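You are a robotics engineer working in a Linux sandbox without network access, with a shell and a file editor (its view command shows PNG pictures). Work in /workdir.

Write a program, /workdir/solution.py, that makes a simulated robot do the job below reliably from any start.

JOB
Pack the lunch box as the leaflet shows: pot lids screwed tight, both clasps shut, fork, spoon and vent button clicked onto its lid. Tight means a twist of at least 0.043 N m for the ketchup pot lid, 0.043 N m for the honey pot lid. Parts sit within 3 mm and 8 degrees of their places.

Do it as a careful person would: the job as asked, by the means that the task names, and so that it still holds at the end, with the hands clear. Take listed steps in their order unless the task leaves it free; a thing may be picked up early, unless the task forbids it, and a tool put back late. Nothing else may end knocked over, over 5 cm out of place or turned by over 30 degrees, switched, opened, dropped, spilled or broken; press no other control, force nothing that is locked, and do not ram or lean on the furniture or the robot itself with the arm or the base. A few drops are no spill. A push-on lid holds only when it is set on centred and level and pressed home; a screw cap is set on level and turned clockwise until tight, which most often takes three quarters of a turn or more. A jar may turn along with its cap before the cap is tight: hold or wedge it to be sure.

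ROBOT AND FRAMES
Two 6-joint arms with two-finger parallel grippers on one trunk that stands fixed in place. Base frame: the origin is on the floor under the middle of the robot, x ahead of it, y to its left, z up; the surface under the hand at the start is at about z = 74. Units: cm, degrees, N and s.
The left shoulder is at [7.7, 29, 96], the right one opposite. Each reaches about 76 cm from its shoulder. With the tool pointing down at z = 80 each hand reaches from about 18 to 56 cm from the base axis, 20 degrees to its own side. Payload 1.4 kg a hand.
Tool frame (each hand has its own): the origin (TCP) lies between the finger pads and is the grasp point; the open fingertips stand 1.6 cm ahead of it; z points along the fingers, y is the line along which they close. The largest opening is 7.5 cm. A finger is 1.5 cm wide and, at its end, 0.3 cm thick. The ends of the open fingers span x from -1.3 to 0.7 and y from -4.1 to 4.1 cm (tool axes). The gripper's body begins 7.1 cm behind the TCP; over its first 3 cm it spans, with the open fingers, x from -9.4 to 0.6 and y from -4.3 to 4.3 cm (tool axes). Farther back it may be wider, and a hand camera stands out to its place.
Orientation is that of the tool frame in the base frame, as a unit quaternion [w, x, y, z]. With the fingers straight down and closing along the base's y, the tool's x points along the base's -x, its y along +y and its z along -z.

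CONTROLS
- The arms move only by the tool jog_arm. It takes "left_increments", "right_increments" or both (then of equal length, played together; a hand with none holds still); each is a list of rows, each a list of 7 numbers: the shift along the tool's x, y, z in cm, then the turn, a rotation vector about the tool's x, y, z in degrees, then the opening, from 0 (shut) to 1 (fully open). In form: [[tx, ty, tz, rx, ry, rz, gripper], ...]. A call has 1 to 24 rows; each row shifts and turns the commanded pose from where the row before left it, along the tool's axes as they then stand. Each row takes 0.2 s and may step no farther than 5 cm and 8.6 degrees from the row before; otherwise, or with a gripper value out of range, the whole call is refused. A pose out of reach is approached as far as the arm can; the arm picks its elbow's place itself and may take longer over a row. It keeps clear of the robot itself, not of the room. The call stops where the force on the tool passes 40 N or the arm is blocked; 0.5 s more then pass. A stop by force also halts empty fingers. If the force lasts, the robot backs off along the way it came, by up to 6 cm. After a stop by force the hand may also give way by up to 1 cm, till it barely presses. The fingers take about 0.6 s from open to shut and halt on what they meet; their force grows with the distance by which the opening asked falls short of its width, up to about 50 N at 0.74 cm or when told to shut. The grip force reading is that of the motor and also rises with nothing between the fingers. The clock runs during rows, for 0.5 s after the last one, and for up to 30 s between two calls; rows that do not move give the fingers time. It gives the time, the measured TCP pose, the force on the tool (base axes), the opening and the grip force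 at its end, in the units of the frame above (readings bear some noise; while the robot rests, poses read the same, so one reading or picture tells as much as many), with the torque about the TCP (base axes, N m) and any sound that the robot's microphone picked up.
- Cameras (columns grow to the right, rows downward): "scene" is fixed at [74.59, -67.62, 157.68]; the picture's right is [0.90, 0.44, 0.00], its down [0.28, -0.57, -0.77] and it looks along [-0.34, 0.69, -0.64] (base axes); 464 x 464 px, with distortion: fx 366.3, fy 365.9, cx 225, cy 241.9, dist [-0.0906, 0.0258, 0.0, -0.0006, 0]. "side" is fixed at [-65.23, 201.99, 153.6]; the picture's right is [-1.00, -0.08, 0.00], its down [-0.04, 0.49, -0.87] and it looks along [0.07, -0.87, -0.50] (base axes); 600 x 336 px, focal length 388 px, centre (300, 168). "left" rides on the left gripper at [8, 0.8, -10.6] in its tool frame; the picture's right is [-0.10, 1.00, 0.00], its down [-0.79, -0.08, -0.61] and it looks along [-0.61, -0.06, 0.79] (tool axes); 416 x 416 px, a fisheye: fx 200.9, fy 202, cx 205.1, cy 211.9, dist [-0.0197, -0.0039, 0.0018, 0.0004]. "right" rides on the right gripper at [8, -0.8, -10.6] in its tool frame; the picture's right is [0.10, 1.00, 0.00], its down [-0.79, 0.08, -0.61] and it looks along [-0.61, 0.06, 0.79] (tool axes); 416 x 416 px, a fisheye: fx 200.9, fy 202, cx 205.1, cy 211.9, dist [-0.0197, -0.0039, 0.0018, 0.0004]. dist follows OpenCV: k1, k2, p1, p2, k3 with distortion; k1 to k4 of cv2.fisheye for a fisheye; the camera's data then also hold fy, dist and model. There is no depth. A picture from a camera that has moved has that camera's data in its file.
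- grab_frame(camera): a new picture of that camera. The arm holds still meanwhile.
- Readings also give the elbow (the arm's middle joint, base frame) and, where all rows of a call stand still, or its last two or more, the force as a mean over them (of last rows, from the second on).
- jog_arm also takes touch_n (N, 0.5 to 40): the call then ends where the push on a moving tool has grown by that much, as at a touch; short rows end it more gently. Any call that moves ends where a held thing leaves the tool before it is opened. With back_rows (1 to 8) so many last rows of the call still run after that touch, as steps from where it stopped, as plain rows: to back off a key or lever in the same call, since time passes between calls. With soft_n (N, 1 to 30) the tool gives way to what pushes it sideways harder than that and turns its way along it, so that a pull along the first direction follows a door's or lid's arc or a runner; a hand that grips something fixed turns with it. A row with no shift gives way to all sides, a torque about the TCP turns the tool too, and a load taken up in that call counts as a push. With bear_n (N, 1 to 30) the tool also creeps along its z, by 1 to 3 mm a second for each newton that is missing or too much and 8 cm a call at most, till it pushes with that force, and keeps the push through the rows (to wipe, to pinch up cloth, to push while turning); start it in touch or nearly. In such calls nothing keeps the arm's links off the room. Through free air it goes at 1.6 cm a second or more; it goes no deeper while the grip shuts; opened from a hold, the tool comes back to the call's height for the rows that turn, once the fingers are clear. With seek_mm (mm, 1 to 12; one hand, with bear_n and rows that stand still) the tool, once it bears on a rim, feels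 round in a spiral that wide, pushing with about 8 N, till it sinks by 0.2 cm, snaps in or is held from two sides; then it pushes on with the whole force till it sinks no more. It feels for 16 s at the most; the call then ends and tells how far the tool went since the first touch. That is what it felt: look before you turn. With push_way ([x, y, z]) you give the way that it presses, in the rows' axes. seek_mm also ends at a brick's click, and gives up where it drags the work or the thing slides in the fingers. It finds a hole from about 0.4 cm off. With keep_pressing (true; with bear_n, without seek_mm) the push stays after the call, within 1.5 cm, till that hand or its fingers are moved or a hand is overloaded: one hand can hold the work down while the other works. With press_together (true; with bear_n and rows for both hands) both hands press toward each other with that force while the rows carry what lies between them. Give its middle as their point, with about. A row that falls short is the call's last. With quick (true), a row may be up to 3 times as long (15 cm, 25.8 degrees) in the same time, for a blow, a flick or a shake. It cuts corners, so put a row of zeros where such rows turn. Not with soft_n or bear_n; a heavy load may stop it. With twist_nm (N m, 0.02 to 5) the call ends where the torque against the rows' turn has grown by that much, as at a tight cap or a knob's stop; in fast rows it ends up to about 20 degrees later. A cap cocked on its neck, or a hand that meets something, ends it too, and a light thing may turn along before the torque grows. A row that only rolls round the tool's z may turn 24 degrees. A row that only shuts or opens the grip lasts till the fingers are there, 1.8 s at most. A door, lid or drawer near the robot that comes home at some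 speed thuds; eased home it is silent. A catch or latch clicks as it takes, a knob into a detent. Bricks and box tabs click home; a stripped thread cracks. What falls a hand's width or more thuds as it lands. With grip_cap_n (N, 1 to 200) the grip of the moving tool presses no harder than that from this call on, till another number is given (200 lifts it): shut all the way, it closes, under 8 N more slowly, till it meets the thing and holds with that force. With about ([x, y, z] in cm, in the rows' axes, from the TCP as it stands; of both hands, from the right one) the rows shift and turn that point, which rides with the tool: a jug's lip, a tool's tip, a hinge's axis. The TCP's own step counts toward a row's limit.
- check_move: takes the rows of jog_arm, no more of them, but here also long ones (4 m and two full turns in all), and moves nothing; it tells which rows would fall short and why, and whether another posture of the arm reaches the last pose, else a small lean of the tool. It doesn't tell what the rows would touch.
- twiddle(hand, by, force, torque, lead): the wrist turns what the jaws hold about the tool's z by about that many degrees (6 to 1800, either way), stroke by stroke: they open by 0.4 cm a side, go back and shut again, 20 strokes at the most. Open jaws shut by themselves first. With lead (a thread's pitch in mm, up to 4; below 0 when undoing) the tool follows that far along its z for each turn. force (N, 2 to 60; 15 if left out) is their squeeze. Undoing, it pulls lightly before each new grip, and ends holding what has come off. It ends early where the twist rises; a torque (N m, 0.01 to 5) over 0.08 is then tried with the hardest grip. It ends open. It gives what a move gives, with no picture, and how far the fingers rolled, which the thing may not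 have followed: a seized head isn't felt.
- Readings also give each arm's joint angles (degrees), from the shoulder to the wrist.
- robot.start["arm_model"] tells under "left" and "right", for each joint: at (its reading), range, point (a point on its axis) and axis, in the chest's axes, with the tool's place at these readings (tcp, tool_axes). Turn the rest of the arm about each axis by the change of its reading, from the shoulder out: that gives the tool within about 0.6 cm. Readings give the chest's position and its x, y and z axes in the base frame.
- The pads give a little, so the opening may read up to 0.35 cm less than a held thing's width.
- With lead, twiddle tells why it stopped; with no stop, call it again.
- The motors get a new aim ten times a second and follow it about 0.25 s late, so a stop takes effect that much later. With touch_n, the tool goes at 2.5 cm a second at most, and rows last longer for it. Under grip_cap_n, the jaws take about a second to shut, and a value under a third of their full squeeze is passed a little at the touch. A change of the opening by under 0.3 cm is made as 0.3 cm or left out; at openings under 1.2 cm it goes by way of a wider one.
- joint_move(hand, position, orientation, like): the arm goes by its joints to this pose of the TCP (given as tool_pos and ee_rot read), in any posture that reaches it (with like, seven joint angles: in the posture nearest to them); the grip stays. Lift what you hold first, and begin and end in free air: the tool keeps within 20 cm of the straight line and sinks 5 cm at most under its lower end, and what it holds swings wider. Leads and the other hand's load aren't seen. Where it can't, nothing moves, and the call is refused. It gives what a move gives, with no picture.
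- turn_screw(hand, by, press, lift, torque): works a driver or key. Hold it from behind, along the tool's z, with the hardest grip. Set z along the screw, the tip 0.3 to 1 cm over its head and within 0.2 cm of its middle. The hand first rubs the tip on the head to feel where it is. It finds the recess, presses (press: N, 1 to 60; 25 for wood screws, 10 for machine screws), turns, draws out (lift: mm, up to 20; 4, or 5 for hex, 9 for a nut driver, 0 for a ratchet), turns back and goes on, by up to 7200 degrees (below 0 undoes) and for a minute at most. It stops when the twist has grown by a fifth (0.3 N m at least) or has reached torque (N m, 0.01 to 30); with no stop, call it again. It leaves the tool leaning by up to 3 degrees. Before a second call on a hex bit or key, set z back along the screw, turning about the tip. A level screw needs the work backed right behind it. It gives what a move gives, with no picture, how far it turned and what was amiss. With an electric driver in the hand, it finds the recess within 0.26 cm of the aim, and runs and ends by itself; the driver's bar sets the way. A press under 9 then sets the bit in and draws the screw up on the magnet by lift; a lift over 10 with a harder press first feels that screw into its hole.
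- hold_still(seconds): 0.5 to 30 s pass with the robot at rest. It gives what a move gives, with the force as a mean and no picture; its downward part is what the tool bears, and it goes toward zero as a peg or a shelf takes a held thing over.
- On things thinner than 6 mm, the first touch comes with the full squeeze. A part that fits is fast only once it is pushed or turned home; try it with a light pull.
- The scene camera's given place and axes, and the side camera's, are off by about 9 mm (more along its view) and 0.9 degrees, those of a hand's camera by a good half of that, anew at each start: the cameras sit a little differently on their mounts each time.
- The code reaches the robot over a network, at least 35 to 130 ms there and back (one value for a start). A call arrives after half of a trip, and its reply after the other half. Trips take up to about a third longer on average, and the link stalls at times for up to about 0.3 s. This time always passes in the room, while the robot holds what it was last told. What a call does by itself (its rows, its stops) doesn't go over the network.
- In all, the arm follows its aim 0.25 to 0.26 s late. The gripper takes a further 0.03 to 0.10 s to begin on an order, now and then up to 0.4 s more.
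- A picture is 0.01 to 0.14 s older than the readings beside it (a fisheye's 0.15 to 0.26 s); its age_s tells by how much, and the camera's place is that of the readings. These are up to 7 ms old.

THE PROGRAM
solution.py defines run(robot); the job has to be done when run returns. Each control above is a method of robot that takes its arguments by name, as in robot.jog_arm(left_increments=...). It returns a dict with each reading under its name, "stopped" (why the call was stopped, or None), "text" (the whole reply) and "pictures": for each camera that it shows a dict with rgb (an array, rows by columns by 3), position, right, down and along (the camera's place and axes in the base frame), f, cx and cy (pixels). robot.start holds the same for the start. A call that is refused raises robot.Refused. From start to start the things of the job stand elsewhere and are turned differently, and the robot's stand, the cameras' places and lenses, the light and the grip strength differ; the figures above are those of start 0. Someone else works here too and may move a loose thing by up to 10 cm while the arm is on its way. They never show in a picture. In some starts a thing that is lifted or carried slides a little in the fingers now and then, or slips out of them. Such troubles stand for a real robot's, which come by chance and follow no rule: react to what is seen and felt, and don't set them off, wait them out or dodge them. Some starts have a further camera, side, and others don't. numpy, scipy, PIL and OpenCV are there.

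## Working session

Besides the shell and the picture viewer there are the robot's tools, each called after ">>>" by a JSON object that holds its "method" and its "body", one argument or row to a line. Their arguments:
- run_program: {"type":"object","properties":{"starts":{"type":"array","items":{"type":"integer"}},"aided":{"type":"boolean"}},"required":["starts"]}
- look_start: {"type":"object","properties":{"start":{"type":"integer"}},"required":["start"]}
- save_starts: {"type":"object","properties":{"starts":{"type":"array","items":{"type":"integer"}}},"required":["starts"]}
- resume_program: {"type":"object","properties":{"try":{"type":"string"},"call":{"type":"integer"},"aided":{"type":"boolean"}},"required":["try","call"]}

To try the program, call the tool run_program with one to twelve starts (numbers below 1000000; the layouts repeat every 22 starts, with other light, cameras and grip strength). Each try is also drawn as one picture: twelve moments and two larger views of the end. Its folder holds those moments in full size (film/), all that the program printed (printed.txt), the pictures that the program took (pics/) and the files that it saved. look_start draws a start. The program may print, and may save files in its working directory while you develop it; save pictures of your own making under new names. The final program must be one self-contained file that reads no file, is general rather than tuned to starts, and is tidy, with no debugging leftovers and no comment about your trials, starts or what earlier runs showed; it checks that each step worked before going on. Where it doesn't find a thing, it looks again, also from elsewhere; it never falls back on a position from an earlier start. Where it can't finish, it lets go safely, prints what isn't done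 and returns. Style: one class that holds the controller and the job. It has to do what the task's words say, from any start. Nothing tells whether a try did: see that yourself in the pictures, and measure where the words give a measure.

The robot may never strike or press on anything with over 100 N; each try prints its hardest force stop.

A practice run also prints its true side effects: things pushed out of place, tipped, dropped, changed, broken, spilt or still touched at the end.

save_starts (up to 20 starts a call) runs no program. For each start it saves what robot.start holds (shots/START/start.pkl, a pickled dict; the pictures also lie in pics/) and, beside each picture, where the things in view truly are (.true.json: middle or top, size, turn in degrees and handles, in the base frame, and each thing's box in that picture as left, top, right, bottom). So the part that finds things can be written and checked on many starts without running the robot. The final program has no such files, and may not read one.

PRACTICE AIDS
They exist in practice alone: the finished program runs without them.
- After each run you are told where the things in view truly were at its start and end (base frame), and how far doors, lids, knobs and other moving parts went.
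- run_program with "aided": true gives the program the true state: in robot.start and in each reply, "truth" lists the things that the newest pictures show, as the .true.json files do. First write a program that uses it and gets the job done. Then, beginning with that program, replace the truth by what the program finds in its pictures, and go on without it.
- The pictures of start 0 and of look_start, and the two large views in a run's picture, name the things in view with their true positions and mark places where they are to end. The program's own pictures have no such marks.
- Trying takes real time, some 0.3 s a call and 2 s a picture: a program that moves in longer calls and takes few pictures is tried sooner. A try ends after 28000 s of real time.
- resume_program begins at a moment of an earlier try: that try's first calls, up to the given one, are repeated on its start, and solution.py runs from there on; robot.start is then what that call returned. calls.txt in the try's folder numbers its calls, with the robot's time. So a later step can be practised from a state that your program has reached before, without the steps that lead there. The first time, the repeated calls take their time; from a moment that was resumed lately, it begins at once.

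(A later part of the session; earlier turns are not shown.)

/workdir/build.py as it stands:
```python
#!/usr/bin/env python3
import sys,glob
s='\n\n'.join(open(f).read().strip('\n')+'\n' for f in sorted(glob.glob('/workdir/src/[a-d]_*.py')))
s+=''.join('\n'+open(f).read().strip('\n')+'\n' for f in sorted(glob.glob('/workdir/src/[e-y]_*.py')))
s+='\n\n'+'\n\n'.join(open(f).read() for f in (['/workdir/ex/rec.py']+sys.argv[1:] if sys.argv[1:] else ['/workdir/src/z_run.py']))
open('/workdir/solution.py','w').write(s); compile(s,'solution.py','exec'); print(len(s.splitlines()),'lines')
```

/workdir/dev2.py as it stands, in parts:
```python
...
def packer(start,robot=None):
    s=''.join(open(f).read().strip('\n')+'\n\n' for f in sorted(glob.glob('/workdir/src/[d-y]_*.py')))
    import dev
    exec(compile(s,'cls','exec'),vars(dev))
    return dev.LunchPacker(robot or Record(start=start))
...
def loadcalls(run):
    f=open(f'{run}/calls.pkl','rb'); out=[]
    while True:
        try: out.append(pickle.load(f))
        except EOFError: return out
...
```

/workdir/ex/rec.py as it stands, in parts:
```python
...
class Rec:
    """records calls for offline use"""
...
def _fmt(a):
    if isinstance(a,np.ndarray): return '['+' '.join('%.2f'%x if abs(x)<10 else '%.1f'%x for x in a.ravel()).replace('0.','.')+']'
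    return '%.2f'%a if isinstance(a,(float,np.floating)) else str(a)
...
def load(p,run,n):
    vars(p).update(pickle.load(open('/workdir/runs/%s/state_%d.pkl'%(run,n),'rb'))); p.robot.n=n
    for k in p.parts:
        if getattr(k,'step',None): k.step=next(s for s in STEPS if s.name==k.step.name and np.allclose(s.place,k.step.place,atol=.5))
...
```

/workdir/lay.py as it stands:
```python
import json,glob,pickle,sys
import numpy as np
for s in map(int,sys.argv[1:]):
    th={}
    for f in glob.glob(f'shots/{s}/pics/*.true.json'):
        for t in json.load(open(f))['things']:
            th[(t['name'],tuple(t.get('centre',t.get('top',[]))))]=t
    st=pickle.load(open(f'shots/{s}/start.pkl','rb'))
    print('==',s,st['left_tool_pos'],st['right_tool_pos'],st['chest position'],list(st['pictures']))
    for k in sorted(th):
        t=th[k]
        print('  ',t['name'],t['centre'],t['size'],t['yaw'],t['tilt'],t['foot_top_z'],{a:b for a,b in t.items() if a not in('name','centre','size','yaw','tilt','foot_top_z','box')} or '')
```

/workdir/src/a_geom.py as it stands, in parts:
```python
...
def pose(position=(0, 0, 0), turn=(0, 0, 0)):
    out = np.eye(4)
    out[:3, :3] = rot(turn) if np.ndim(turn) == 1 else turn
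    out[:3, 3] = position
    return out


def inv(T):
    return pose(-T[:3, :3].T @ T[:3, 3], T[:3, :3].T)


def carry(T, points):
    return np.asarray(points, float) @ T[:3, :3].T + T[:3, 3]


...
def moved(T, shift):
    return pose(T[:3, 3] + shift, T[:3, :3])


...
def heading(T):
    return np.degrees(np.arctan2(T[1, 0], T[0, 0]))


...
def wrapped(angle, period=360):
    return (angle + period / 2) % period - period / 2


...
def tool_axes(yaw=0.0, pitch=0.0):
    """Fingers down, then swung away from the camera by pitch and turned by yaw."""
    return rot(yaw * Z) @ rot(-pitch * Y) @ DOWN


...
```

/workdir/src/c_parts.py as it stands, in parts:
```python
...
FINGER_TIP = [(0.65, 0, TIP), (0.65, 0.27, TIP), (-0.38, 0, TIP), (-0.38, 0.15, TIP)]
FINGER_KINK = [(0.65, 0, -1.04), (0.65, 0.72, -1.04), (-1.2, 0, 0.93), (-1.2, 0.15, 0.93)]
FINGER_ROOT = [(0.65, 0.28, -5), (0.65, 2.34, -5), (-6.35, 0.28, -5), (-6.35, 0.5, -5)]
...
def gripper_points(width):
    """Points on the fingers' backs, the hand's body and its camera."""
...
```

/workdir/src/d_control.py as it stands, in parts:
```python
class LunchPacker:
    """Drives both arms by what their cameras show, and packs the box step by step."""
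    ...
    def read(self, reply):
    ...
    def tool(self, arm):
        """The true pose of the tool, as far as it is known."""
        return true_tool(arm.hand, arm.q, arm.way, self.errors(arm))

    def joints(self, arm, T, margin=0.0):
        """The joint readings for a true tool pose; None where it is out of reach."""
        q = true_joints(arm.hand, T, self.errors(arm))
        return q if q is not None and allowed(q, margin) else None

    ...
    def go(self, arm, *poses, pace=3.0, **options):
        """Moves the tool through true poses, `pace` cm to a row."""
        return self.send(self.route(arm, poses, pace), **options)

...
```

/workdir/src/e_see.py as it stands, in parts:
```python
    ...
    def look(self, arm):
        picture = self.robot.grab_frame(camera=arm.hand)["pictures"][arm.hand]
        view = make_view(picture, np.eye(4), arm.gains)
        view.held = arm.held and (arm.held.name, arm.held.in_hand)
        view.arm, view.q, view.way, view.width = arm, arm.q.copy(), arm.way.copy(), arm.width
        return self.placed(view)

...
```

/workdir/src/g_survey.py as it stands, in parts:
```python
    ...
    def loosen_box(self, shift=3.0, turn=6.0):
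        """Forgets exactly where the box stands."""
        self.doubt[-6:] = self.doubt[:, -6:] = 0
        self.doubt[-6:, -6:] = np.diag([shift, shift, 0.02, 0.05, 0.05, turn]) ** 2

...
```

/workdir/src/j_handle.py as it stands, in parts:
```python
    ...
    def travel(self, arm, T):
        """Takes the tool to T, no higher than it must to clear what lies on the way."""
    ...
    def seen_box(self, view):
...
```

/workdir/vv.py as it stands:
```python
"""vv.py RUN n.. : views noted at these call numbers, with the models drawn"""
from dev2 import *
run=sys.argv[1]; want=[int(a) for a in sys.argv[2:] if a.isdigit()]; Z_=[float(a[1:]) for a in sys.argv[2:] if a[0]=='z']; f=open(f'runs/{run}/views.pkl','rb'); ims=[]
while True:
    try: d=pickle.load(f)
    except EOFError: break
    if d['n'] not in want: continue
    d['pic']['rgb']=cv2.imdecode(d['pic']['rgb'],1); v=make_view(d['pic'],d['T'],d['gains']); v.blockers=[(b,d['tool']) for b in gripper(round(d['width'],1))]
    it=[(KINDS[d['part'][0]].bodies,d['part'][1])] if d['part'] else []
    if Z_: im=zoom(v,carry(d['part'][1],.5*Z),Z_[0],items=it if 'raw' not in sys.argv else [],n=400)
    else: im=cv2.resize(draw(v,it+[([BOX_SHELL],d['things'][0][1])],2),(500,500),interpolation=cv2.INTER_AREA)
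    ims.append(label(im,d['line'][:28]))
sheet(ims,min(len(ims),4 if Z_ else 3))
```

```bash
cd /workdir && for s in 3 9 10 14; do echo == $s; cat runs/018_start$s/log.txt | cut -c1-190; done; cat dev.py | head -60
```

```text
== 3
#39 SAVED survey
#39 workplace 70.81 81.49
#39 GOAL [4.0 -6.00] -66.00 ['spoon', 'fork']
#39 PLAN spoon right 0.13 0.00 1.50
#41 locate spoon [.09 .02 -.00 -.75 .11 -.01] 0.23 1.00 0.29
#45 down [.06 .06 .10 .13 -.47 -.18]
#46 picked [.06 .07 .08 .14 -.50 -.16] 1.22 28.00
#49 measure spoon [.02 .01 -.13 -.21 1.47 -.02] 1.00 0.31
#55 locate spoon [.00 -.01 .01 -.19 .73 -.04] 0.30 0.98 0.40
#55 PLAN fork left 0.17 7.00 1.50
#58 locate fork [-.01 .06 -.10 -.19 -.41 -.33] 0.33 0.95 0.27
#61 down [.09 .07 -.12 .18 -.23 -.24]
#62 picked [.12 .08 -.13 .18 -.28 -.30] 1.22 28.00
#65 measure fork [.21 -.01 -.29 .29 .80 .14] 0.90 0.25
#71 locate fork [.14 -.23 -.16 .30 -.03 .15] 0.24 0.94 0.28
#71 PLAN box right 0.20 0.00 1.50
#76 down [.01 .07 .01 .20 -.33 .50]
#77 picked [-.04 -.05 -.21 -.24 -.16 .47] 0.29 31.00
#81 box at [.06 -.47 .00 .00 .01 -1.16]
#81 SAVED box
#81 PLAN divider right 0.02 0.00 1.50
#83 locate divider [.05 -.03 -.14 1.14 .32 -.02] 0.45 0.97 0.27
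#85 down [-.02 .12 -.09 .13 .13 .23]
#86 picked [-.08 .17 -.29 .29 .12 .23] 0.32 30.90
#89 measure divider [.13 .02 -.16 -.38 1.45 .17] 0.95 0.35
#91 measure divider [.01 -.00 -.01 -.03 -.20 .05] 0.95 0.38
#96 aligned [.02 -.06 5.28 .43 -.24 .02]
#105 rib [-.01 .08 3.76 .02 -.29 -.04]
#106 in [.03 -.01 3.30 -.13 -.04 .30]
#107 put [.08 .03 .07 .21 .04 .12] 73.58 1.50
#110 inspect divider [-.01 .25 .00 .06 .16 .18] 0.97 0.25
#110 END divider [-.01 .25 .00 .06 .16 .18] [-3.86 .05 .40 1.00 .00]
#110 SAVED divider
== 9
#39 SAVED survey
#39 workplace 72.89 191.60
#39 GOAL [4.0 -4.00] 114.00 ['cheese', 'vent button', 'spoon', 'fork']
#39 PLAN cheese right 0.00 0.00 1.50
#41 locate cheese [-.02 -.02 .01 .01 .10 -.55] 0.07 0.71 0.28
#43 down [-.01 -.08 -.04 .05 -.04 -.17]
#44 picked [-.05 -.12 -.21 -.14 .04 -.15] 3.24 2.50
#47 measure cheese [.16 -.02 -.10 -.22 1.93 -.04] 0.89 0.22
#53 locate cheese [.17 -.03 .02 -.32 .36 .99] 0.05 0.96 0.30
#53 PLAN vent button left 0.40 0.00 0.62
#56 locate vent button [.37 .15 -.07 .03 .00 -1.16] 0.01 0.61 0.32
#56 PLAN vent button left 0.63 7.00 0.44
#58 locate vent button [-.01 .06 .03 -.01 .00 1.93] 0.01 0.59 0.53
#62 down [-.30 .08 .00 .28 .71 -.10]
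#63 picked [-.24 .05 -.02 .31 .51 -.00] 1.86 28.50
#67 measure vent button [-.19 -.06 -.30 -.28 .82 .05] 0.30 0.28
#73 locate vent button [.05 -.11 -.25 .35 .21 .20] 0.01 0.26 0.39
== 10
#39 SAVED survey
#39 workplace 30.38 260.47
#39 GOAL [4.0 -4.00] -90.00 ['cheese', 'vent button', 'spoon', 'fork']
#39 PLAN cheese right 0.01 0.00 1.50
#41 locate cheese [-.29 -.26 .03 -.06 -.01 3.29] 0.05 0.90 0.25
#46 down [.14 -.05 .11 -.08 -.17 .38]
#47 picked [.05 -.17 -.22 -.32 .10 .59] 3.23 6.00
#50 measure cheese [.24 -.03 -.16 -.21 -.36 -.12] 0.93 0.19
#56 locate cheese [.11 -.03 -.11 .11 .11 .61] 0.03 1.00 0.24
#56 PLAN vent button left 0.05 0.00 1.50
#59 locate vent button [-.26 .33 .02 -.00 -.06 -1.39] 0.00 0.60 0.45
#61 down [.03 .12 -.08 .28 -.00 -.09]
#62 picked [.04 .14 -.06 .31 .01 -.09] 1.95 26.60
#65 measure vent button [-.43 -.04 -.37 -.12 2.09 .01] 0.36 0.20
#71 locate vent button [.17 -.06 -.43 .19 -.29 .47] 0.01 0.60 0.49
#71 PLAN spoon right 0.12 0.00 1.50
#74 locate spoon [-.64 -.34 .17 -.46 -.32 .50] 0.50 0.99 0.36
#79 down [.22 .05 .10 .04 -.52 .38]
#80 picked [.17 -.00 -.04 -.14 -.35 .38] 1.22 27.80
#83 measure spoon [.05 -.03 -.22 1.47 .62 -.16] 1.00 0.27
#89 locate spoon [.01 -.01 -.12 -.43 .83 -.07] 0.42 1.00 0.28
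#89 PLAN fork right 0.12 0.00 1.50
#91 locate fork [-.35 -.08 -.37 -.37 -.22 .12] 0.29 0.97 0.21
#99 down [.04 .07 .98 -.06 -.56 -.43]
#100 !! [] stopped in row 1 (right hand): the force on the tool passed its limit at 40 N (the readings are from after the
#100 picked [.26 .21 .69 .20 -.88 -.35] 1.49 0.00
#103 measure fork [.11 -.04 -.19 2.97 1.20 -.34] 0.96 0.33
#111 locate fork [-.02 .08 -.09 -.59 -.02 -.09] 0.48 0.97 0.36
#111 PLAN box right 0.35 0.00 1.50
#115 down [.00 .11 -.16 .13 .20 .03]
#116 picked [-.12 .04 -.16 -.07 .54 -.04] 0.30 31.30
#121 box at [.24 .39 -.01 .01 .00 -.22]
#121 SAVED box
#121 PLAN divider right 0.82 14.00 1.50
#123 locate divider [-.56 -.01 .14 1.11 .54 .09] 0.48 0.98 0.27
#126 down [.04 -.01 -.09 .19 .02 -.08]
#127 picked [.02 -.03 -.15 .19 .10 -.09] 0.33 30.20
#130 measure divider [.01 .01 .03 -.21 -.95 -.03] 1.00 0.16
#132 measure divider [-.01 .00 .00 -.03 -.06 -.01] 1.00 0.15
#137 aligned [-.12 .09 5.61 .01 .58 -.10]
#145 rib [.03 -.01 3.83 -.76 -.44 -.05]
#146 in [-.05 .14 3.45 -.21 -.08 -.14]
#147 put [.02 .08 .20 -.16 -.04 -.10] 75.00 1.50
#150 inspect divider [-.03 -.07 -.01 .05 .25 -.04] 0.97 0.19
#150 END divider [-.03 -.07 -.01 .05 .25 -.04] [-4.00 .03 .40 .00 .00]
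#150 SAVED divider
== 14
#39 SAVED survey
#39 workplace 38.83 283.71
#39 GOAL [43.0 .00] -66.00 ['tomato', 'spoon', 'fork']
#39 PLAN tomato right 0.00 0.00 1.50
#41 locate tomato [.02 -.03 -.01 -.03 .00 -1.35] 0.01 1.00 0.26
#43 down [-.02 -.07 -.02 -.17 -.07 .00]
#44 picked [-.06 -.12 -.13 -.22 .09 -.02] 2.78 4.60
#47 measure tomato [-.09 .06 .26 .55 .58 -.05] 1.00 0.19
#52 locate tomato [-.14 .01 .08 -.12 -.08 -.94] 0.01 1.00 0.22
#52 PLAN spoon left 0.25 0.00 1.50
#55 locate spoon [.32 -.56 .30 .60 -3.51 -.74] 20.37 0.94 0.27
#57 down [-.00 -.08 -.03 -.37 .17 .17]
#58 picked [-.01 -.08 -.04 -.36 .17 .17] 1.22 31.10
#61 measure spoon [.13 .01 -.23 -.47 1.13 .25] 0.98 0.23
#67 locate spoon [-.15 -.23 -.28 .05 -.01 1.28] 0.29 1.00 0.37
#67 PLAN fork right 2.76 28.00 1.50
#71 locate fork [-.06 .06 -.02 -.17 -.25 .02] 0.21 0.96 0.28
#74 down [-.01 .02 -.06 .19 .10 -.21]
#75 picked [-.08 .08 -.12 .16 .52 -.07] 1.22 30.60
#79 measure fork [.00 .04 .00 -.00 -.05 .48] 0.95 0.38
#85 locate fork [.08 .02 .11 -.40 .16 .02] 0.14 0.97 0.23
#85 PLAN box left 0.83 14.00 1.50
#90 down [-.05 -.10 -.08 -.36 .12 .29]
#91 picked [-.07 -.08 -.28 -.21 .18 .23] 0.27 30.10
#95 box at [.47 .55 .00 -.02 .00 -.66]
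#95 SAVED box
#95 PLAN divider right 1.02 14.00 1.50
#98 locate divider [-.09 .14 -.06 .65 .24 .27] 0.49 0.95 0.31
#100 down [.05 .09 -.06 .08 -.09 .15]
#101 picked [-.07 .15 -.26 .13 .29 .30] 0.32 30.80
#104 measure divider [.07 -.01 .09 -.34 -1.10 .55] 0.95 0.17
#111 measure divider [.00 .01 .00 -.09 -.12 .01] 0.96 0.19
#113 aligned [-.06 .14 5.65 .71 .07 -.01]
#118 rib [-.04 -.01 3.99 -.24 -.36 .05]
#119 in [-.03 -.09 2.91 -.20 -.06 .05]
#120 put [-.00 -.05 .44 -.21 .12 -.12] 59.08 1.50
#123 inspect divider [-.03 .09 .00 .03 .22 -.01] 0.91 0.32
#123 END divider [-.03 .09 .00 .03 .22 -.01] [-3.94 .00 .40 .00 .00]
#123 SAVED divider
import os
os.environ["OMP_NUM_THREADS"]=os.environ["OPENBLAS_NUM_THREADS"]="1"
import glob,pickle,json,sys,os,time
for f in sorted(glob.glob('/workdir/src/[a-c]_*.py')): exec(compile(open(f).read(),f,'exec'))
np.set_printoptions(precision=2,suppress=True,linewidth=200)
def campose(p):
    u,_,v=np.linalg.svd(np.array([p['right'],p['down'],p['along']],float).T); return pose(p['position'],u@v)
def toolpose(r,h):
    q=r[h+'_ee_rot']; return pose(r[h+'_tool_pos'],Rotation.from_quat([*q[1:],q[0]]).as_matrix())
def runpics(run):
    L=pickle.load(open(f'{run}/log.pkl','rb'))
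    return [(e[1],e[2]['pictures'][e[1]],e[3]) for e in L if e[0]=='pic']
def draw(view,items,sc=3,crop=None,pts=(),flip=True):
    im=cv2.resize(view.picture['rgb'][...,::-1].astype(np.uint8),None,fx=sc,fy=sc,interpolation=cv2.INTER_CUBIC)
    for bodies,T in items:
        l=outline(view,bodies,T,spacing=2.)
        if l is None: continue
        e,w=find_edges(view,l,2)
        for p,ee,ww in zip(l.pixels,e,w):
            cv2.circle(im,tuple(np.int32(((p+.5)*sc-.5)*16)),12 if sc<4 else 20,(255,255,255) if ww>.5 and abs(ee)<1 else (255,0,255),-1,cv2.LINE_AA,4)
    for P in pts:
        for p in project(view,np.array(P,float)): cv2.circle(im,tuple(np.int32(((p+.5)*sc-.5)*16)),14,(0,255,255),-1,cv2.LINE_AA,4)
    if crop is not None:
        x0,y0,x1,y1=[int(v) for v in crop]; o=np.zeros(((y1-y0)*sc,(x1-x0)*sc,3),np.uint8)
        a=im[max(y0,0)*sc:y1*sc,max(x0,0)*sc:x1*sc]; o[max(-y0,0)*sc:,max(-x0,0)*sc:][:a.shape[0],:a.shape[1]]=a; im=o
    return np.ascontiguousarray(im[::-1,::-1] if flip else im)
def sheet(ims,cols,out='/workdir/v/a.png'):
    ims=list(ims)
    while len(ims)%cols: ims.append(ims[0]*0)
    cv2.imwrite(out,np.vstack([np.hstack(ims[i:i+cols]) for i in range(0,len(ims),cols)]))
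def label(im,t,y=22):
    cv2.putText(im,str(t),(4,y),0,.6,(0,0,0),4); cv2.putText(im,str(t),(4,y),0,.6,(255,255,255),1); return im
from scipy.spatial import cKDTree
def bundle(shape,par,obs,poses,spreads,reaches=(3,3,2,2),psig=0.3,fixed=(),quiet=False,prior=None):
    """shape(par,arg)->bodies; obs: (view,group,arg); poses[group], spreads[group]"""
    par=dict(par); names=[k for k in par if k not in fixed]; p0=dict(par); prior=prior or dict(poses); poses=dict(poses); G=list(poses); n=len(names)
    for reach in reaches:
        cache={}
        def sh(k,arg):
            if (k,arg) not in cache: cache[k,arg]=shape({**par,k:par[k]+.02} if k else par,arg)
            return cache[k,arg]
        terms=[]
        for v,g,arg in obs:
            l=outline(v,sh(None,arg),poses[g],2.5)
            if l is None: continue
            e,w=find_edges(v,l,reach); J=np.zeros((len(e),n+6)); J[:,n:]=slopes(v,l,poses[g]); v0=Record(**{**vars(v),'blockers':[]})
            for i,k in enumerate(names):
                m=outline(v0,sh(k,arg),poses[g],.7)
                if m is None: continue
                d,j=cKDTree(m.pixels).query(l.pixels); ok=(d<1.2)&(np.sum(m.normals[j]*l.normals,1)>.95)
                J[:,i]=np.where(ok,np.sum((m.pixels[j]-l.pixels)*unit(l.normals+m.normals[j]),1)/.02,0)
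            J[:,:n]*=np.abs(J[:,:n])>.3
            terms.append((g,J,e,w))
        N=n+6*len(G); step=np.zeros(N)
        for width in (reach,.5*reach,.3*reach):
            A=np.zeros((N,N));b=np.zeros(N); res=[]
            for g,J,e,w in terms:
                ix=np.r_[np.arange(n),n+6*G.index(g)+np.arange(6)]; r=e-J@step[ix]
                t=w/(1+(r/max(width,.8))**2)**2/max(.7,.4*reach*(reach>3))**2; A[np.ix_(ix,ix)]+=J.T@(J*t[:,None]); b[ix]+=J.T@(t*e); res.append(np.c_[r,w])
            for i,k in enumerate(names): A[i,i]+=1/psig**2; b[i]-=(par[k]-p0[k])/psig**2
```

```bash
cd /workdir && sed -i "s/.replace('0\.','\.')+'\]'/.replace(' 0.',' .').replace('-0.','-.')+']'/" ex/rec.py && python3 vv.py 018_start9 56 58 67 73 z8 && cp v/a.png v/b.png && python3 vv.py 018_start10 59 65 71 91 z9 && python3 -c "
import cv2,numpy as np
cv2.imwrite('v/a.png',np.vstack([cv2.imread('v/b.png'),cv2.imread('v/a.png')]))"; cat t_c.py; python3 t_c.py runs/018_start10 0 right 90-101
```

```text
from dev2 import *
run=sys.argv[1]; C=loadcalls(run); off=int(sys.argv[2]); h=sys.argv[3]
for rng in sys.argv[4:]:
  a,b=map(int,rng.split('-'))
  for n in range(a,b+1):
    name,k,r=C[n-off]
    if name=='grab_frame': continue
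    rows=np.array(k.get(h+'_increments',[[0]*7])); print(n,name[:3],len(rows),'sum',rows[:,:3].sum(0),'pos',np.array(r[h+'_tool_pos']),'q',np.delete(r[h+'_joint angles'],2),'F',np.array(r[h+'_wrist_force']),'w',r[h+'_width'],r[h+'_grasp_force'],(r['stopped'] or '')[:0])
90 jog 20 sum [-14.44  13.79  -0.32] pos [42.1  -3.5  82.52] q [ 41.1  53.6  62.2  65.6  91.  -51.9] F [0.8 0.2 2.1] w 3.04 0.1 
92 jog 7 sum [-0.43  0.28  5.1 ] pos [41.56 -3.61 77.92] q [ 41.5  56.5  67.8  57.6  91.4 -51.1] F [-3.4 -2.1  2.8] w 3.0 0.2 
93 jog 2 sum [-0.25 -0.31  0.04] pos [41.55 -3.56 77.92] q [ 41.6  56.5  67.8  57.5  91.4 -51. ] F [-1.8 -3.3  4.4] w 3.0 0.0 
94 jog 2 sum [-0.24 -0.3   0.04] pos [41.57 -3.56 77.9 ] q [ 41.6  56.5  67.8  57.4  91.5 -50.9] F [-1.9 -1.4  5.8] w 3.0 0.0 
95 jog 2 sum [-0.23 -0.28  0.04] pos [41.56 -3.56 77.91] q [ 41.7  56.5  67.8  57.4  91.6 -50.7] F [-2.6 -1.6  5.8] w 3.0 0.1 
96 jog 2 sum [-0.22 -0.27  0.04] pos [41.61 -3.59 77.91] q [ 41.6  56.4  67.9  57.3  91.6 -50.7] F [-1.3 -0.1  6.1] w 2.97 0.0 
97 jog 2 sum [-0.22 -0.27  0.04] pos [41.61 -3.56 77.91] q [ 41.6  56.5  67.8  57.2  91.7 -50.7] F [-3.2 -3.1  6.5] w 2.97 0.1 
98 jog 2 sum [0.29 0.4  0.97] pos [41.66 -3.61 77.87] q [ 41.5  56.5  67.9  57.2  91.6 -50.7] F [-6.3 -4.8  9.5] w 2.97 0.2 
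99 jog 2 sum [0.28 0.39 0.95] pos [41.56 -3.52 77.81] q [ 41.7  56.6  67.9  57.2  91.7 -50.7] F [-6.7 -5.4 11.9] w 2.97 0.0 
100 jog 5 sum [0. 0. 0.] pos [41.85 -3.4  77.54] q [ 41.6  57.   67.5  56.5  91.7 -50.8] F [0.3 0.8 1.2] w 1.49 0.0 
101 jog 4 sum [ 0.43 -0.42 -4.78] pos [41.83 -3.72 81.21] q [ 41.3  53.3  65.8  62.   91.7 -51. ] F [-1.9 -1.6 -2.7] w 1.22 29.1 
```

View /workdir/v/a.png

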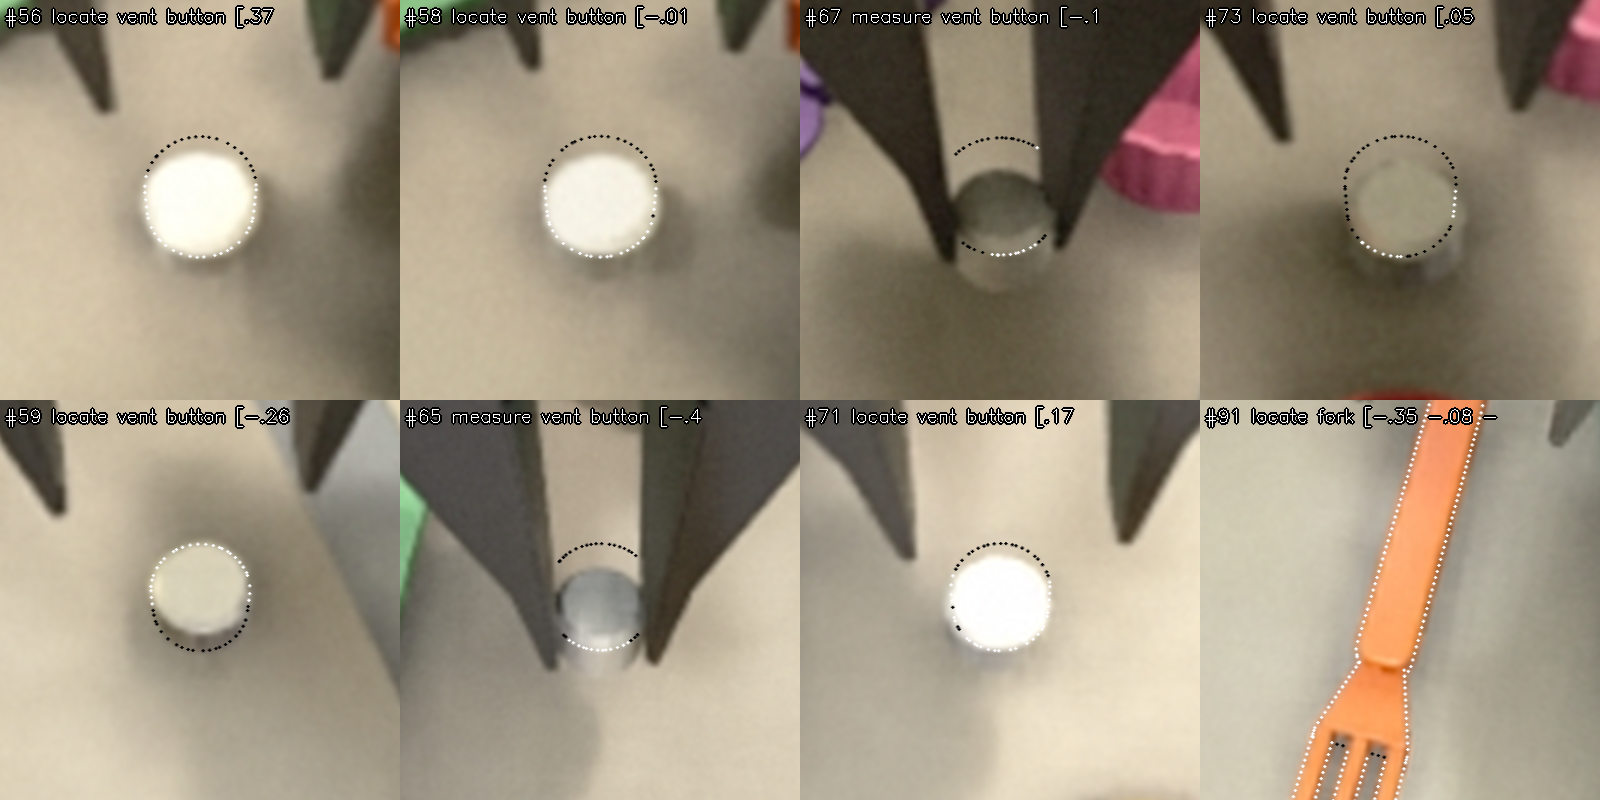

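```bash
cd /workdir && python3 vv.py 018_start10 89 91 103 && cat runs/018_start10/calls.txt | sed -n 88,104p | cut -c1-200; ls runs/018_start10/film; python3 lay.py 10
```

```text
88 173.5 s jog_arm
89 173.5 s grab_frame
90 178.6 s jog_arm
91 178.6 s grab_frame
92 180.6 s jog_arm
93 181.6 s jog_arm
94 182.5 s jog_arm
95 183.4 s jog_arm
96 184.4 s jog_arm
97 185.3 s jog_arm
98 186.2 s jog_arm
99 187.2 s jog_arm
100 188.6 s jog_arm
101 189.9 s jog_arm
102 195.3 s jog_arm
103 195.3 s grab_frame
104 196.5 s jog_arm
00_0s.png
01_17s.png
02_32s.png
03_50s.png
04_65s.png
05_111s.png
06_126s.png
07_148s.png
08_167s.png
09_199s.png
10_223s.png
11_260s.png
== 10 [27.4, 1.45, 97.63] [30.71, -24.62, 102.6] [0.0, 0.0, 96.01] ['scene', 'right', 'left', 'side']
   cherry tomato [41.7, -32.5, 76.2] [3.0, 3.0, 2.8] -90.0 0 [74.8, 77.6] 
   divider [54.0, -38.7, 77.5] [0.4, 14.2, 4.5] -90.0 0 [75.3, 79.8] 
   divider [54.0, -34.3, 77.5] [0.4, 14.2, 4.5] -90.0 0 [75.3, 79.8] 
   egg bread finger [33.7, -45.7, 75.6] [3.5, 9.7, 1.6] -77.0 0 [74.8, 76.4] 
   egg bread finger [37.0, -39.5, 75.6] [3.5, 9.7, 1.6] -87.0 0 [74.8, 76.4] 
   honey pot [31.0, 24.4, 76.1] [4.1, 4.1, 3.4] 81.0 15 [73.9, 78.4] 
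   honey pot lid [32.7, 17.0, 75.4] [4.3, 4.3, 1.2] -90.0 0 [74.8, 76.0] 
   ice pack [50.0, -49.7, 75.5] [4.2, 12.5, 1.4] 126.0 0 [74.8, 76.2] 
   ketchup pot [27.4, 1.9, 76.2] [4.1, 4.1, 3.4] -32.0 19 [73.7, 78.8] 
   ketchup pot lid [27.9, 9.7, 75.2] [4.3, 4.3, 1.2] 38.0 18 [73.7, 76.8] 
   lunch box [54.7, -7.2, 77.6] [23.5, 15.0, 5.6] -73.0 0 [74.8, 80.4] 
   lunch box lid [51.2, 23.1, 76.1] [23.7, 15.2, 2.8] -38.0 4 [73.9, 78.3] 
   lunch fork [41.3, -6.0, 75.3] [11.4, 2.1, 1.1] -90.0 0 [74.8, 75.9] 
   pink snack cup [27.6, -21.3, 75.9] [5.6, 5.6, 2.6] -158.0 17 [73.6, 78.2] 
   purple snack cup [30.6, -32.3, 76.1] [5.6, 5.6, 2.6] -85.0 0 [74.8, 77.4] 
   round cheese [35.3, 0.6, 75.8] [3.4, 3.4, 2.0] -36.0 0 [74.8, 76.8] 
```

View /workdir/v/a.png

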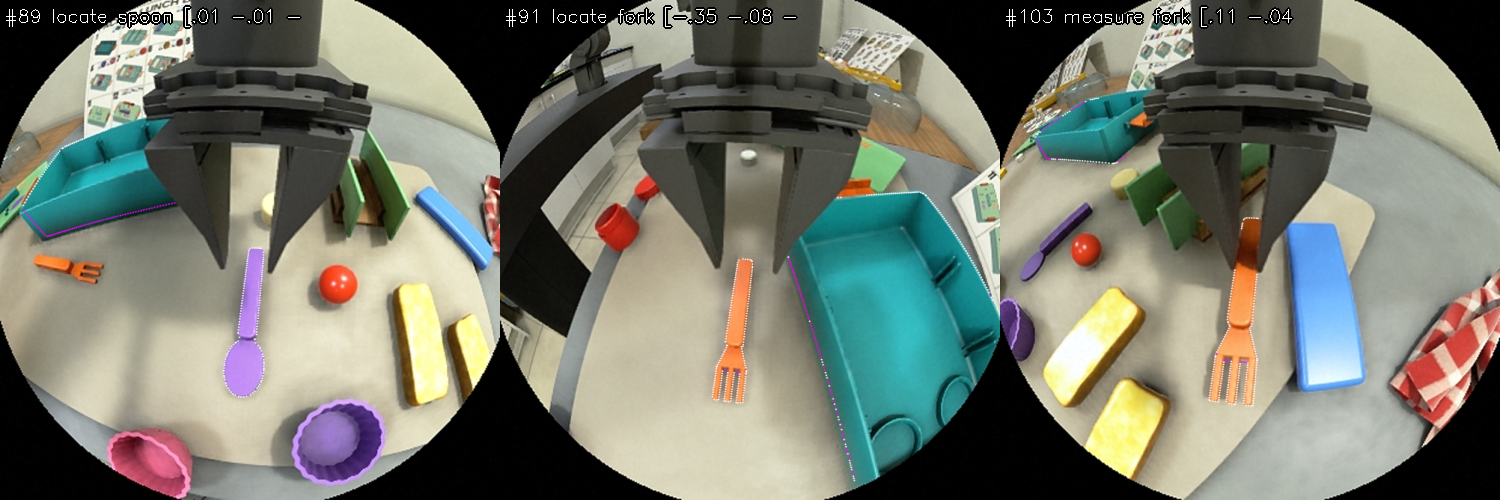

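```bash
cd /workdir && cat > t_rim.py <<'E'
from dev2 import *
run='runs/018_start10'; C=loadcalls(run); p=packer(C[0][2]); vars(p).update(pickle.load(open(run+'/state_39.pkl','rb')))
arm=p.arms[1]
for n in (90,92,99,100):
    p.read(C[n][2]); T=p.tool(arm)
    rim=carry(inv(T)@p.box.T,[(x,-7.485*s,5.6) for s in (1,-1) for x in np.arange(-11,11.1,2)])
    print(n,T[:3,3],arm.width); print(rim[np.abs(rim[:,1])<8].T)
print(p.box.T[:3,3],heading(p.box.T))
print(C[100][2]['text'])
E
python3 t_rim.py
```

```text
90 [41.48 -3.24 82.24] 3.04
[[-5.04 -3.13 -1.22  0.69  2.61  4.52  6.43  8.34 10.25]
 [-2.77 -3.36 -3.95 -4.53 -5.12 -5.71 -6.3  -6.88 -7.47]
 [ 1.88  1.88  1.87  1.86  1.85  1.85  1.84  1.83  1.82]]
92 [40.98 -3.48 77.74] 3.0
[[-5.3  -3.39 -1.48  0.43  2.34  4.24  6.15  8.06]
 [-3.28 -3.88 -4.48 -5.08 -5.68 -6.28 -6.88 -7.48]
 [-2.64 -2.63 -2.63 -2.62 -2.61 -2.6  -2.59 -2.58]]
99 [40.97 -3.39 77.63] 2.97
[[-5.21 -3.31 -1.4   0.5   2.41  4.31  6.22  8.13]
 [-3.29 -3.9  -4.5  -5.11 -5.71 -6.32 -6.92 -7.53]
 [-2.75 -2.73 -2.72 -2.7  -2.69 -2.67 -2.65 -2.64]]
100 [41.18 -3.25 77.34] 1.49
[[-5.08 -3.18 -1.27  0.64  2.54  4.45  6.36  8.27 10.17]
 [-3.1  -3.71 -4.31 -4.91 -5.52 -6.12 -6.72 -7.32 -7.93]
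 [-3.   -2.99 -2.98 -2.97 -2.96 -2.95 -2.93 -2.92 -2.91]]
[54.72 -6.17 74.79] -71.50995775656388
clock: 188.6
left_tool_pos: [25.83, 37.43, 98.8]
left_ee_rot: [0.016, -0.021, 1.0, 0.006]
left_wrist_force: [-1.1, -0.3, -0.7]
left_mean force: [1.07, -0.39, -1.25]
left_torque: [0.03, 0.0, -0.02]
left_width: 3.43
left_grasp_force: 0.0
left_joint angles: [-17.3, -5.8, 0.0, 108.0, 75.8, 90.2, -14.9]
left_elbow: [5.4, 29.79, 122.3]
right_tool_pos: [41.85, -3.4, 77.54]
right_ee_rot: [0.01, 0.722, -0.692, 0.014]
right_wrist_force: [0.3, 0.8, 1.2]
right_mean force: [-6.9, -5.07, 11.55]
right_torque: [-0.02, 0.05, -0.01]
right_width: 1.49
right_grasp_force: 0.0
right_joint angles: [41.6, 57.0, 0.0, 67.5, 56.5, 91.7, -50.8]
right_elbow: [24.1, -14.01, 110.4]
right joints allow a turn about the tool's z of: [170.0, -60.0]
chest position: [0.0, 0.0, 96.01]
chest axes: [[1.0, 0.0, 0.0], [0.0, 1.0, 0.0], [0.0, 0.0, 1.0]]
stops so far: 1, the hardest at 40 N
stopped in row 1 (right hand): the force on the tool passed its limit at 40 N (the readings are from after the stop); the commanded pose is now the measured one
```

```bash
cd /workdir && cat > ex/e10.py <<'E'
def run(robot):
    robot=Rec(robot); p=LunchPacker(robot); load(p,'018_start3',81); p.read(robot.start)
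    arm=p.arms[1]; arm.opening=0.0; out=[]
    pts=np.array(FINGER_TIP+FINGER_KINK+FINGER_ROOT)
    def model(d,z):
        P=gripper_points(0.0); P=P[P[:,2]>z-0.1]; return (P@d).max()
    base=heading(p.box.T)
    if abs(wrapped(base+180-50))<abs(wrapped(base-50)): base+=180
    p.travel(arm,pose(p.box.T[:3,3]+9*Z,tool_axes(base,0)))
    for ang in (0,20,45,-45,-75):
      for tips in (4.0,3.0,2.0,1.4,0.8):
        for s in (1,-1):
            B=p.box.T; ax=tool_axes(base+ang,0); n=s*B[:3,1]; d=ax.T@n; zr=1.6-(5.6-tips)
            h=model(d,zr); mid=ax@(-1.5,0,0); mid=mid-n*(mid@n)
            T0=pose(B[:3,3]+(tips+1.6)*Z-mid+n*(7.185-h-2.2),ax); T1=moved(T0,n*2.5)
            if p.joints(arm,T1) is None or p.joints(arm,T0) is None: print('unreach',ang,s); continue
            p.go(arm,T0,pace=2.5,rest=0); p.go(arm,T1,pace=0.8); p.loosen_box(0.7,3); v=p.look(arm)
            try: S=p.seen_box(v)
            except LookupError: print('nobox'); continue
            L=inv(v.tool)@S; nn=s*L[:3,1]; rim=carry(L,(0,s*7.185,5.6)); zz=rim[2]-(rim[0]+1.5)*L[2,0]/L[0,0] if abs(L[0,0])>.5 else rim[2]
            tl=inv(L)[:3,3]; print(ang,tips,s,'dir',nn[:2],'rimz %.2f'%(tl[2]-5.6),'h %.2f'%(7.185-s*tl[1]),'model %.2f'%model(nn,tl[2]-5.6),'w',arm.width,'F',arm.force)
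      p.go(arm,pose(p.box.T[:3,3]+7.5*Z,tool_axes(base+ang,0)))
E
python3 build.py ex/e10.py; sed -n 80,83p runs/018_start3/calls.txt
```

```text
1649 lines
80 165.7 s jog_arm
81 165.8 s grab_frame
82 170.8 s jog_arm
83 170.9 s grab_frame
```

>>> {"method": "resume_program", "body": {
  "try": "018_start3",
  "call": 81,
  "aided": true
}}

```text
start 3: the program ran to its end; ended at 358 s after 126 calls; force stops 0; side effects: none; picture: runs/019_start3/film.png
truly, at the start (base frame, cm): lunch box middle [48.5, -9.0, 77.6], turned -90.0 degrees; divider middle [49.0, -29.3, 77.5], turned -90.0 degrees; divider middle [49.0, -33.7, 77.5], turned -90.0 degrees; ice pack middle [55.9, -47.4, 75.2], turned 128.0 degrees; egg bread finger middle [35.4, -47.2, 75.3], turned -95.0 degrees; egg bread finger middle [34.4, -40.9, 75.6], turned -95.0 degrees; pink snack cup middle [24.9, -16.5, 76.1], turned -144.0 degrees; purple snack cup middle [29.3, -31.8, 76.1], turned -139.0 degrees; cherry tomato middle [36.7, -27.5, 76.2], turned -90.0 degrees; round cheese middle [22.5, -2.5, 75.5], turned -86.0 degrees; ketchup pot middle [26.6, -24.2, 76.5], turned 91.0 degrees; honey pot middle [25.7, 8.2, 76.5], turned 161.0 degrees; lunch box lid middle [45.6, 29.4, 76.1], turned -76.0 degrees; ketchup pot lid middle [54.2, 11.2, 75.4], turned -70.0 degrees; honey pot lid middle [24.4, 19.1, 75.4], turned -51.0 degrees; lunch fork middle [36.3, -1.0, 75.3], turned -90.0 degrees
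truly, at the end (base frame, cm): lunch box middle [39.5, -7.0, 77.6], turned -67.0 degrees; divider middle [49.0, -29.3, 77.5], turned -90.0 degrees; divider middle [49.0, -33.7, 77.5], turned -90.0 degrees; ice pack middle [55.9, -47.5, 75.2], turned 128.0 degrees; egg bread finger middle [35.4, -47.2, 75.3], turned -95.0 degrees; egg bread finger middle [34.4, -40.9, 75.6], turned -95.0 degrees; pink snack cup middle [24.9, -16.5, 76.1], turned -144.0 degrees; purple snack cup middle [29.3, -31.8, 76.1], turned -139.0 degrees; cherry tomato middle [36.7, -27.5, 76.2], turned -90.0 degrees; round cheese middle [22.4, -2.5, 75.4], turned -86.0 degrees; ketchup pot middle [26.6, -24.2, 76.5], turned 91.0 degrees; honey pot middle [25.7, 8.2, 76.5], turned 161.0 degrees; lunch box lid middle [45.6, 29.4, 76.1], turned -76.0 degrees; ketchup pot lid middle [54.2, 11.2, 75.4], turned -70.0 degrees; honey pot lid middle [24.4, 19.1, 75.4], turned -51.0 degrees; lunch fork middle [30.2, -12.9, 75.3], turned -60.0 degrees
 rimz -0.00 h 0.50 model 0.49 w 0.0 F [ 4.54  2.92 -1.01]
0 3.0 1 dir [ 0. -1.] rimz -0.98 h 0.75 model 0.73 w 0.0 F [-7.84 -4.78  0.8 ]
0 3.0 -1 dir [0. 1.] rimz -1.00 h 0.72 model 0.73 w 0.0 F [ 4.76  3.48 -1.36]
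0 2.0 1 dir [ 0.01 -1.  ] rimz -1.94 h 1.18 model 1.05 w 0.0 F [-8.22 -5.12  1.44]
0 2.0 -1 dir [-0.  1.] rimz -2.03 h 1.11 model 1.17 w 0.0 F [ 3.8   2.96 -1.38]
0 1.4 1 dir [ 0. -1.] rimz -2.60 h 1.43 model 1.35 w 0.0 F [-8.71 -5.63  1.25]
0 1.4 -1 dir [-0.  1.] rimz -2.65 h 1.36 model 1.33 w 0.0 F [ 4.53  2.16 -1.72]
0 0.8 1 dir [ 0. -1.] rimz -3.14 h 1.61 model 1.65 w 0.0 F [-7.68 -4.97  1.52]
0 0.8 -1 dir [-0.  1.] rimz -3.25 h 1.62 model 1.63 w 0.0 F [ 4.42  2.67 -2.11]
20 4.0 1 dir [ 0.35 -0.94] rimz 0.10 h 0.64 model 0.69 w 0.0 F [-7.66 -4.4   1.18]
20 4.0 -1 dir [-0.34  0.94] rimz 0.15 h 1.07 model 0.74 w 0.0 F [ 5.19  2.26 -1.16]
#122 nobox 0.58
nobox
20 3.0 -1 dir [-0.34  0.94] rimz -0.73 h 1.51 model 1.14 w 0.0 F [ 4.34  1.77 -0.79]
#128 nobox 0.59
nobox
20 2.0 -1 dir [-0.34  0.94] rimz -1.71 h 2.28 model 1.57 w 0.0 F [ 5.24  2.76 -1.28]
#134 nobox 0.56
nobox
20 1.4 -1 dir [-0.34  0.94] rimz -2.25 h 2.69 model 1.78 w 0.0 F [ 5.39  2.22 -1.31]
#140 nobox 0.58
nobox
20 0.8 -1 dir [-0.33  0.94] rimz -2.76 h 3.07 model 1.98 w 0.0 F [ 6.06  2.74 -1.18]
unreach 45 1
unreach 45 -1
unreach 45 1
unreach 45 -1
unreach 45 1
unreach 45 -1
unreach 45 1
unreach 45 -1
unreach 45 1
unreach 45 -1
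-45 4.0 1 dir [-0.73 -0.68] rimz 0.21 h 1.73 model 1.33 w 0.0 F [-9.89 -5.71  0.51]
#151 nobox 0.54
nobox
-45 3.0 1 dir [-0.73 -0.68] rimz -0.79 h 2.63 model 2.10 w 0.0 F [-9.67 -5.44  0.9 ]
#157 nobox 0.50
nobox
-45 2.0 1 dir [-0.73 -0.68] rimz -1.67 h 3.57 model 2.87 w 0.0 F [-9.7  -5.48  2.28]
#163 nobox 0.46
nobox
-45 1.4 1 dir [-0.72 -0.69] rimz -2.38 h 4.41 model 3.28 w 0.0 F [-8.72 -4.07  2.6 ]
#169 nobox 0.48
nobox
-45 0.8 1 dir [-0.72 -0.69] rimz -2.83 h 4.67 model 3.66 w 0.0 F [-10.03  -5.82   2.93]
#175 nobox 0.48
nobox
-75 4.0 1 dir [-0.97 -0.23] rimz 0.15 h 2.06 model 1.65 w 0.0 F [-9.69 -5.25  0.42]
#182 nobox 0.39
nobox
-75 3.0 1 dir [-0.97 -0.24] rimz -0.78 h 2.99 model 2.61 w 0.0 F [-10.17  -5.18   0.62]
#188 nobox 0.36
nobox
-75 2.0 1 dir [-0.97 -0.23] rimz -1.80 h 4.06 model 3.57 w 0.0 F [-8.8  -5.11  0.78]
#194 nobox 0.34
nobox
-75 1.4 1 dir [-0.97 -0.23] rimz -2.32 h 4.66 model 4.07 w 0.0 F [-9.63 -4.77  1.45]
#200 nobox 0.31
nobox
-75 0.8 1 dir [-0.97 -0.23] rimz -2.76 h 5.21 model 4.55 w 0.0 F [-9.29 -4.4   2.49]
#206 nobox 0.32
nobox
```

```bash
cd /workdir && python3 vv.py 019_start3 122 140 151 169 182 206
```

```text
(no output)
```

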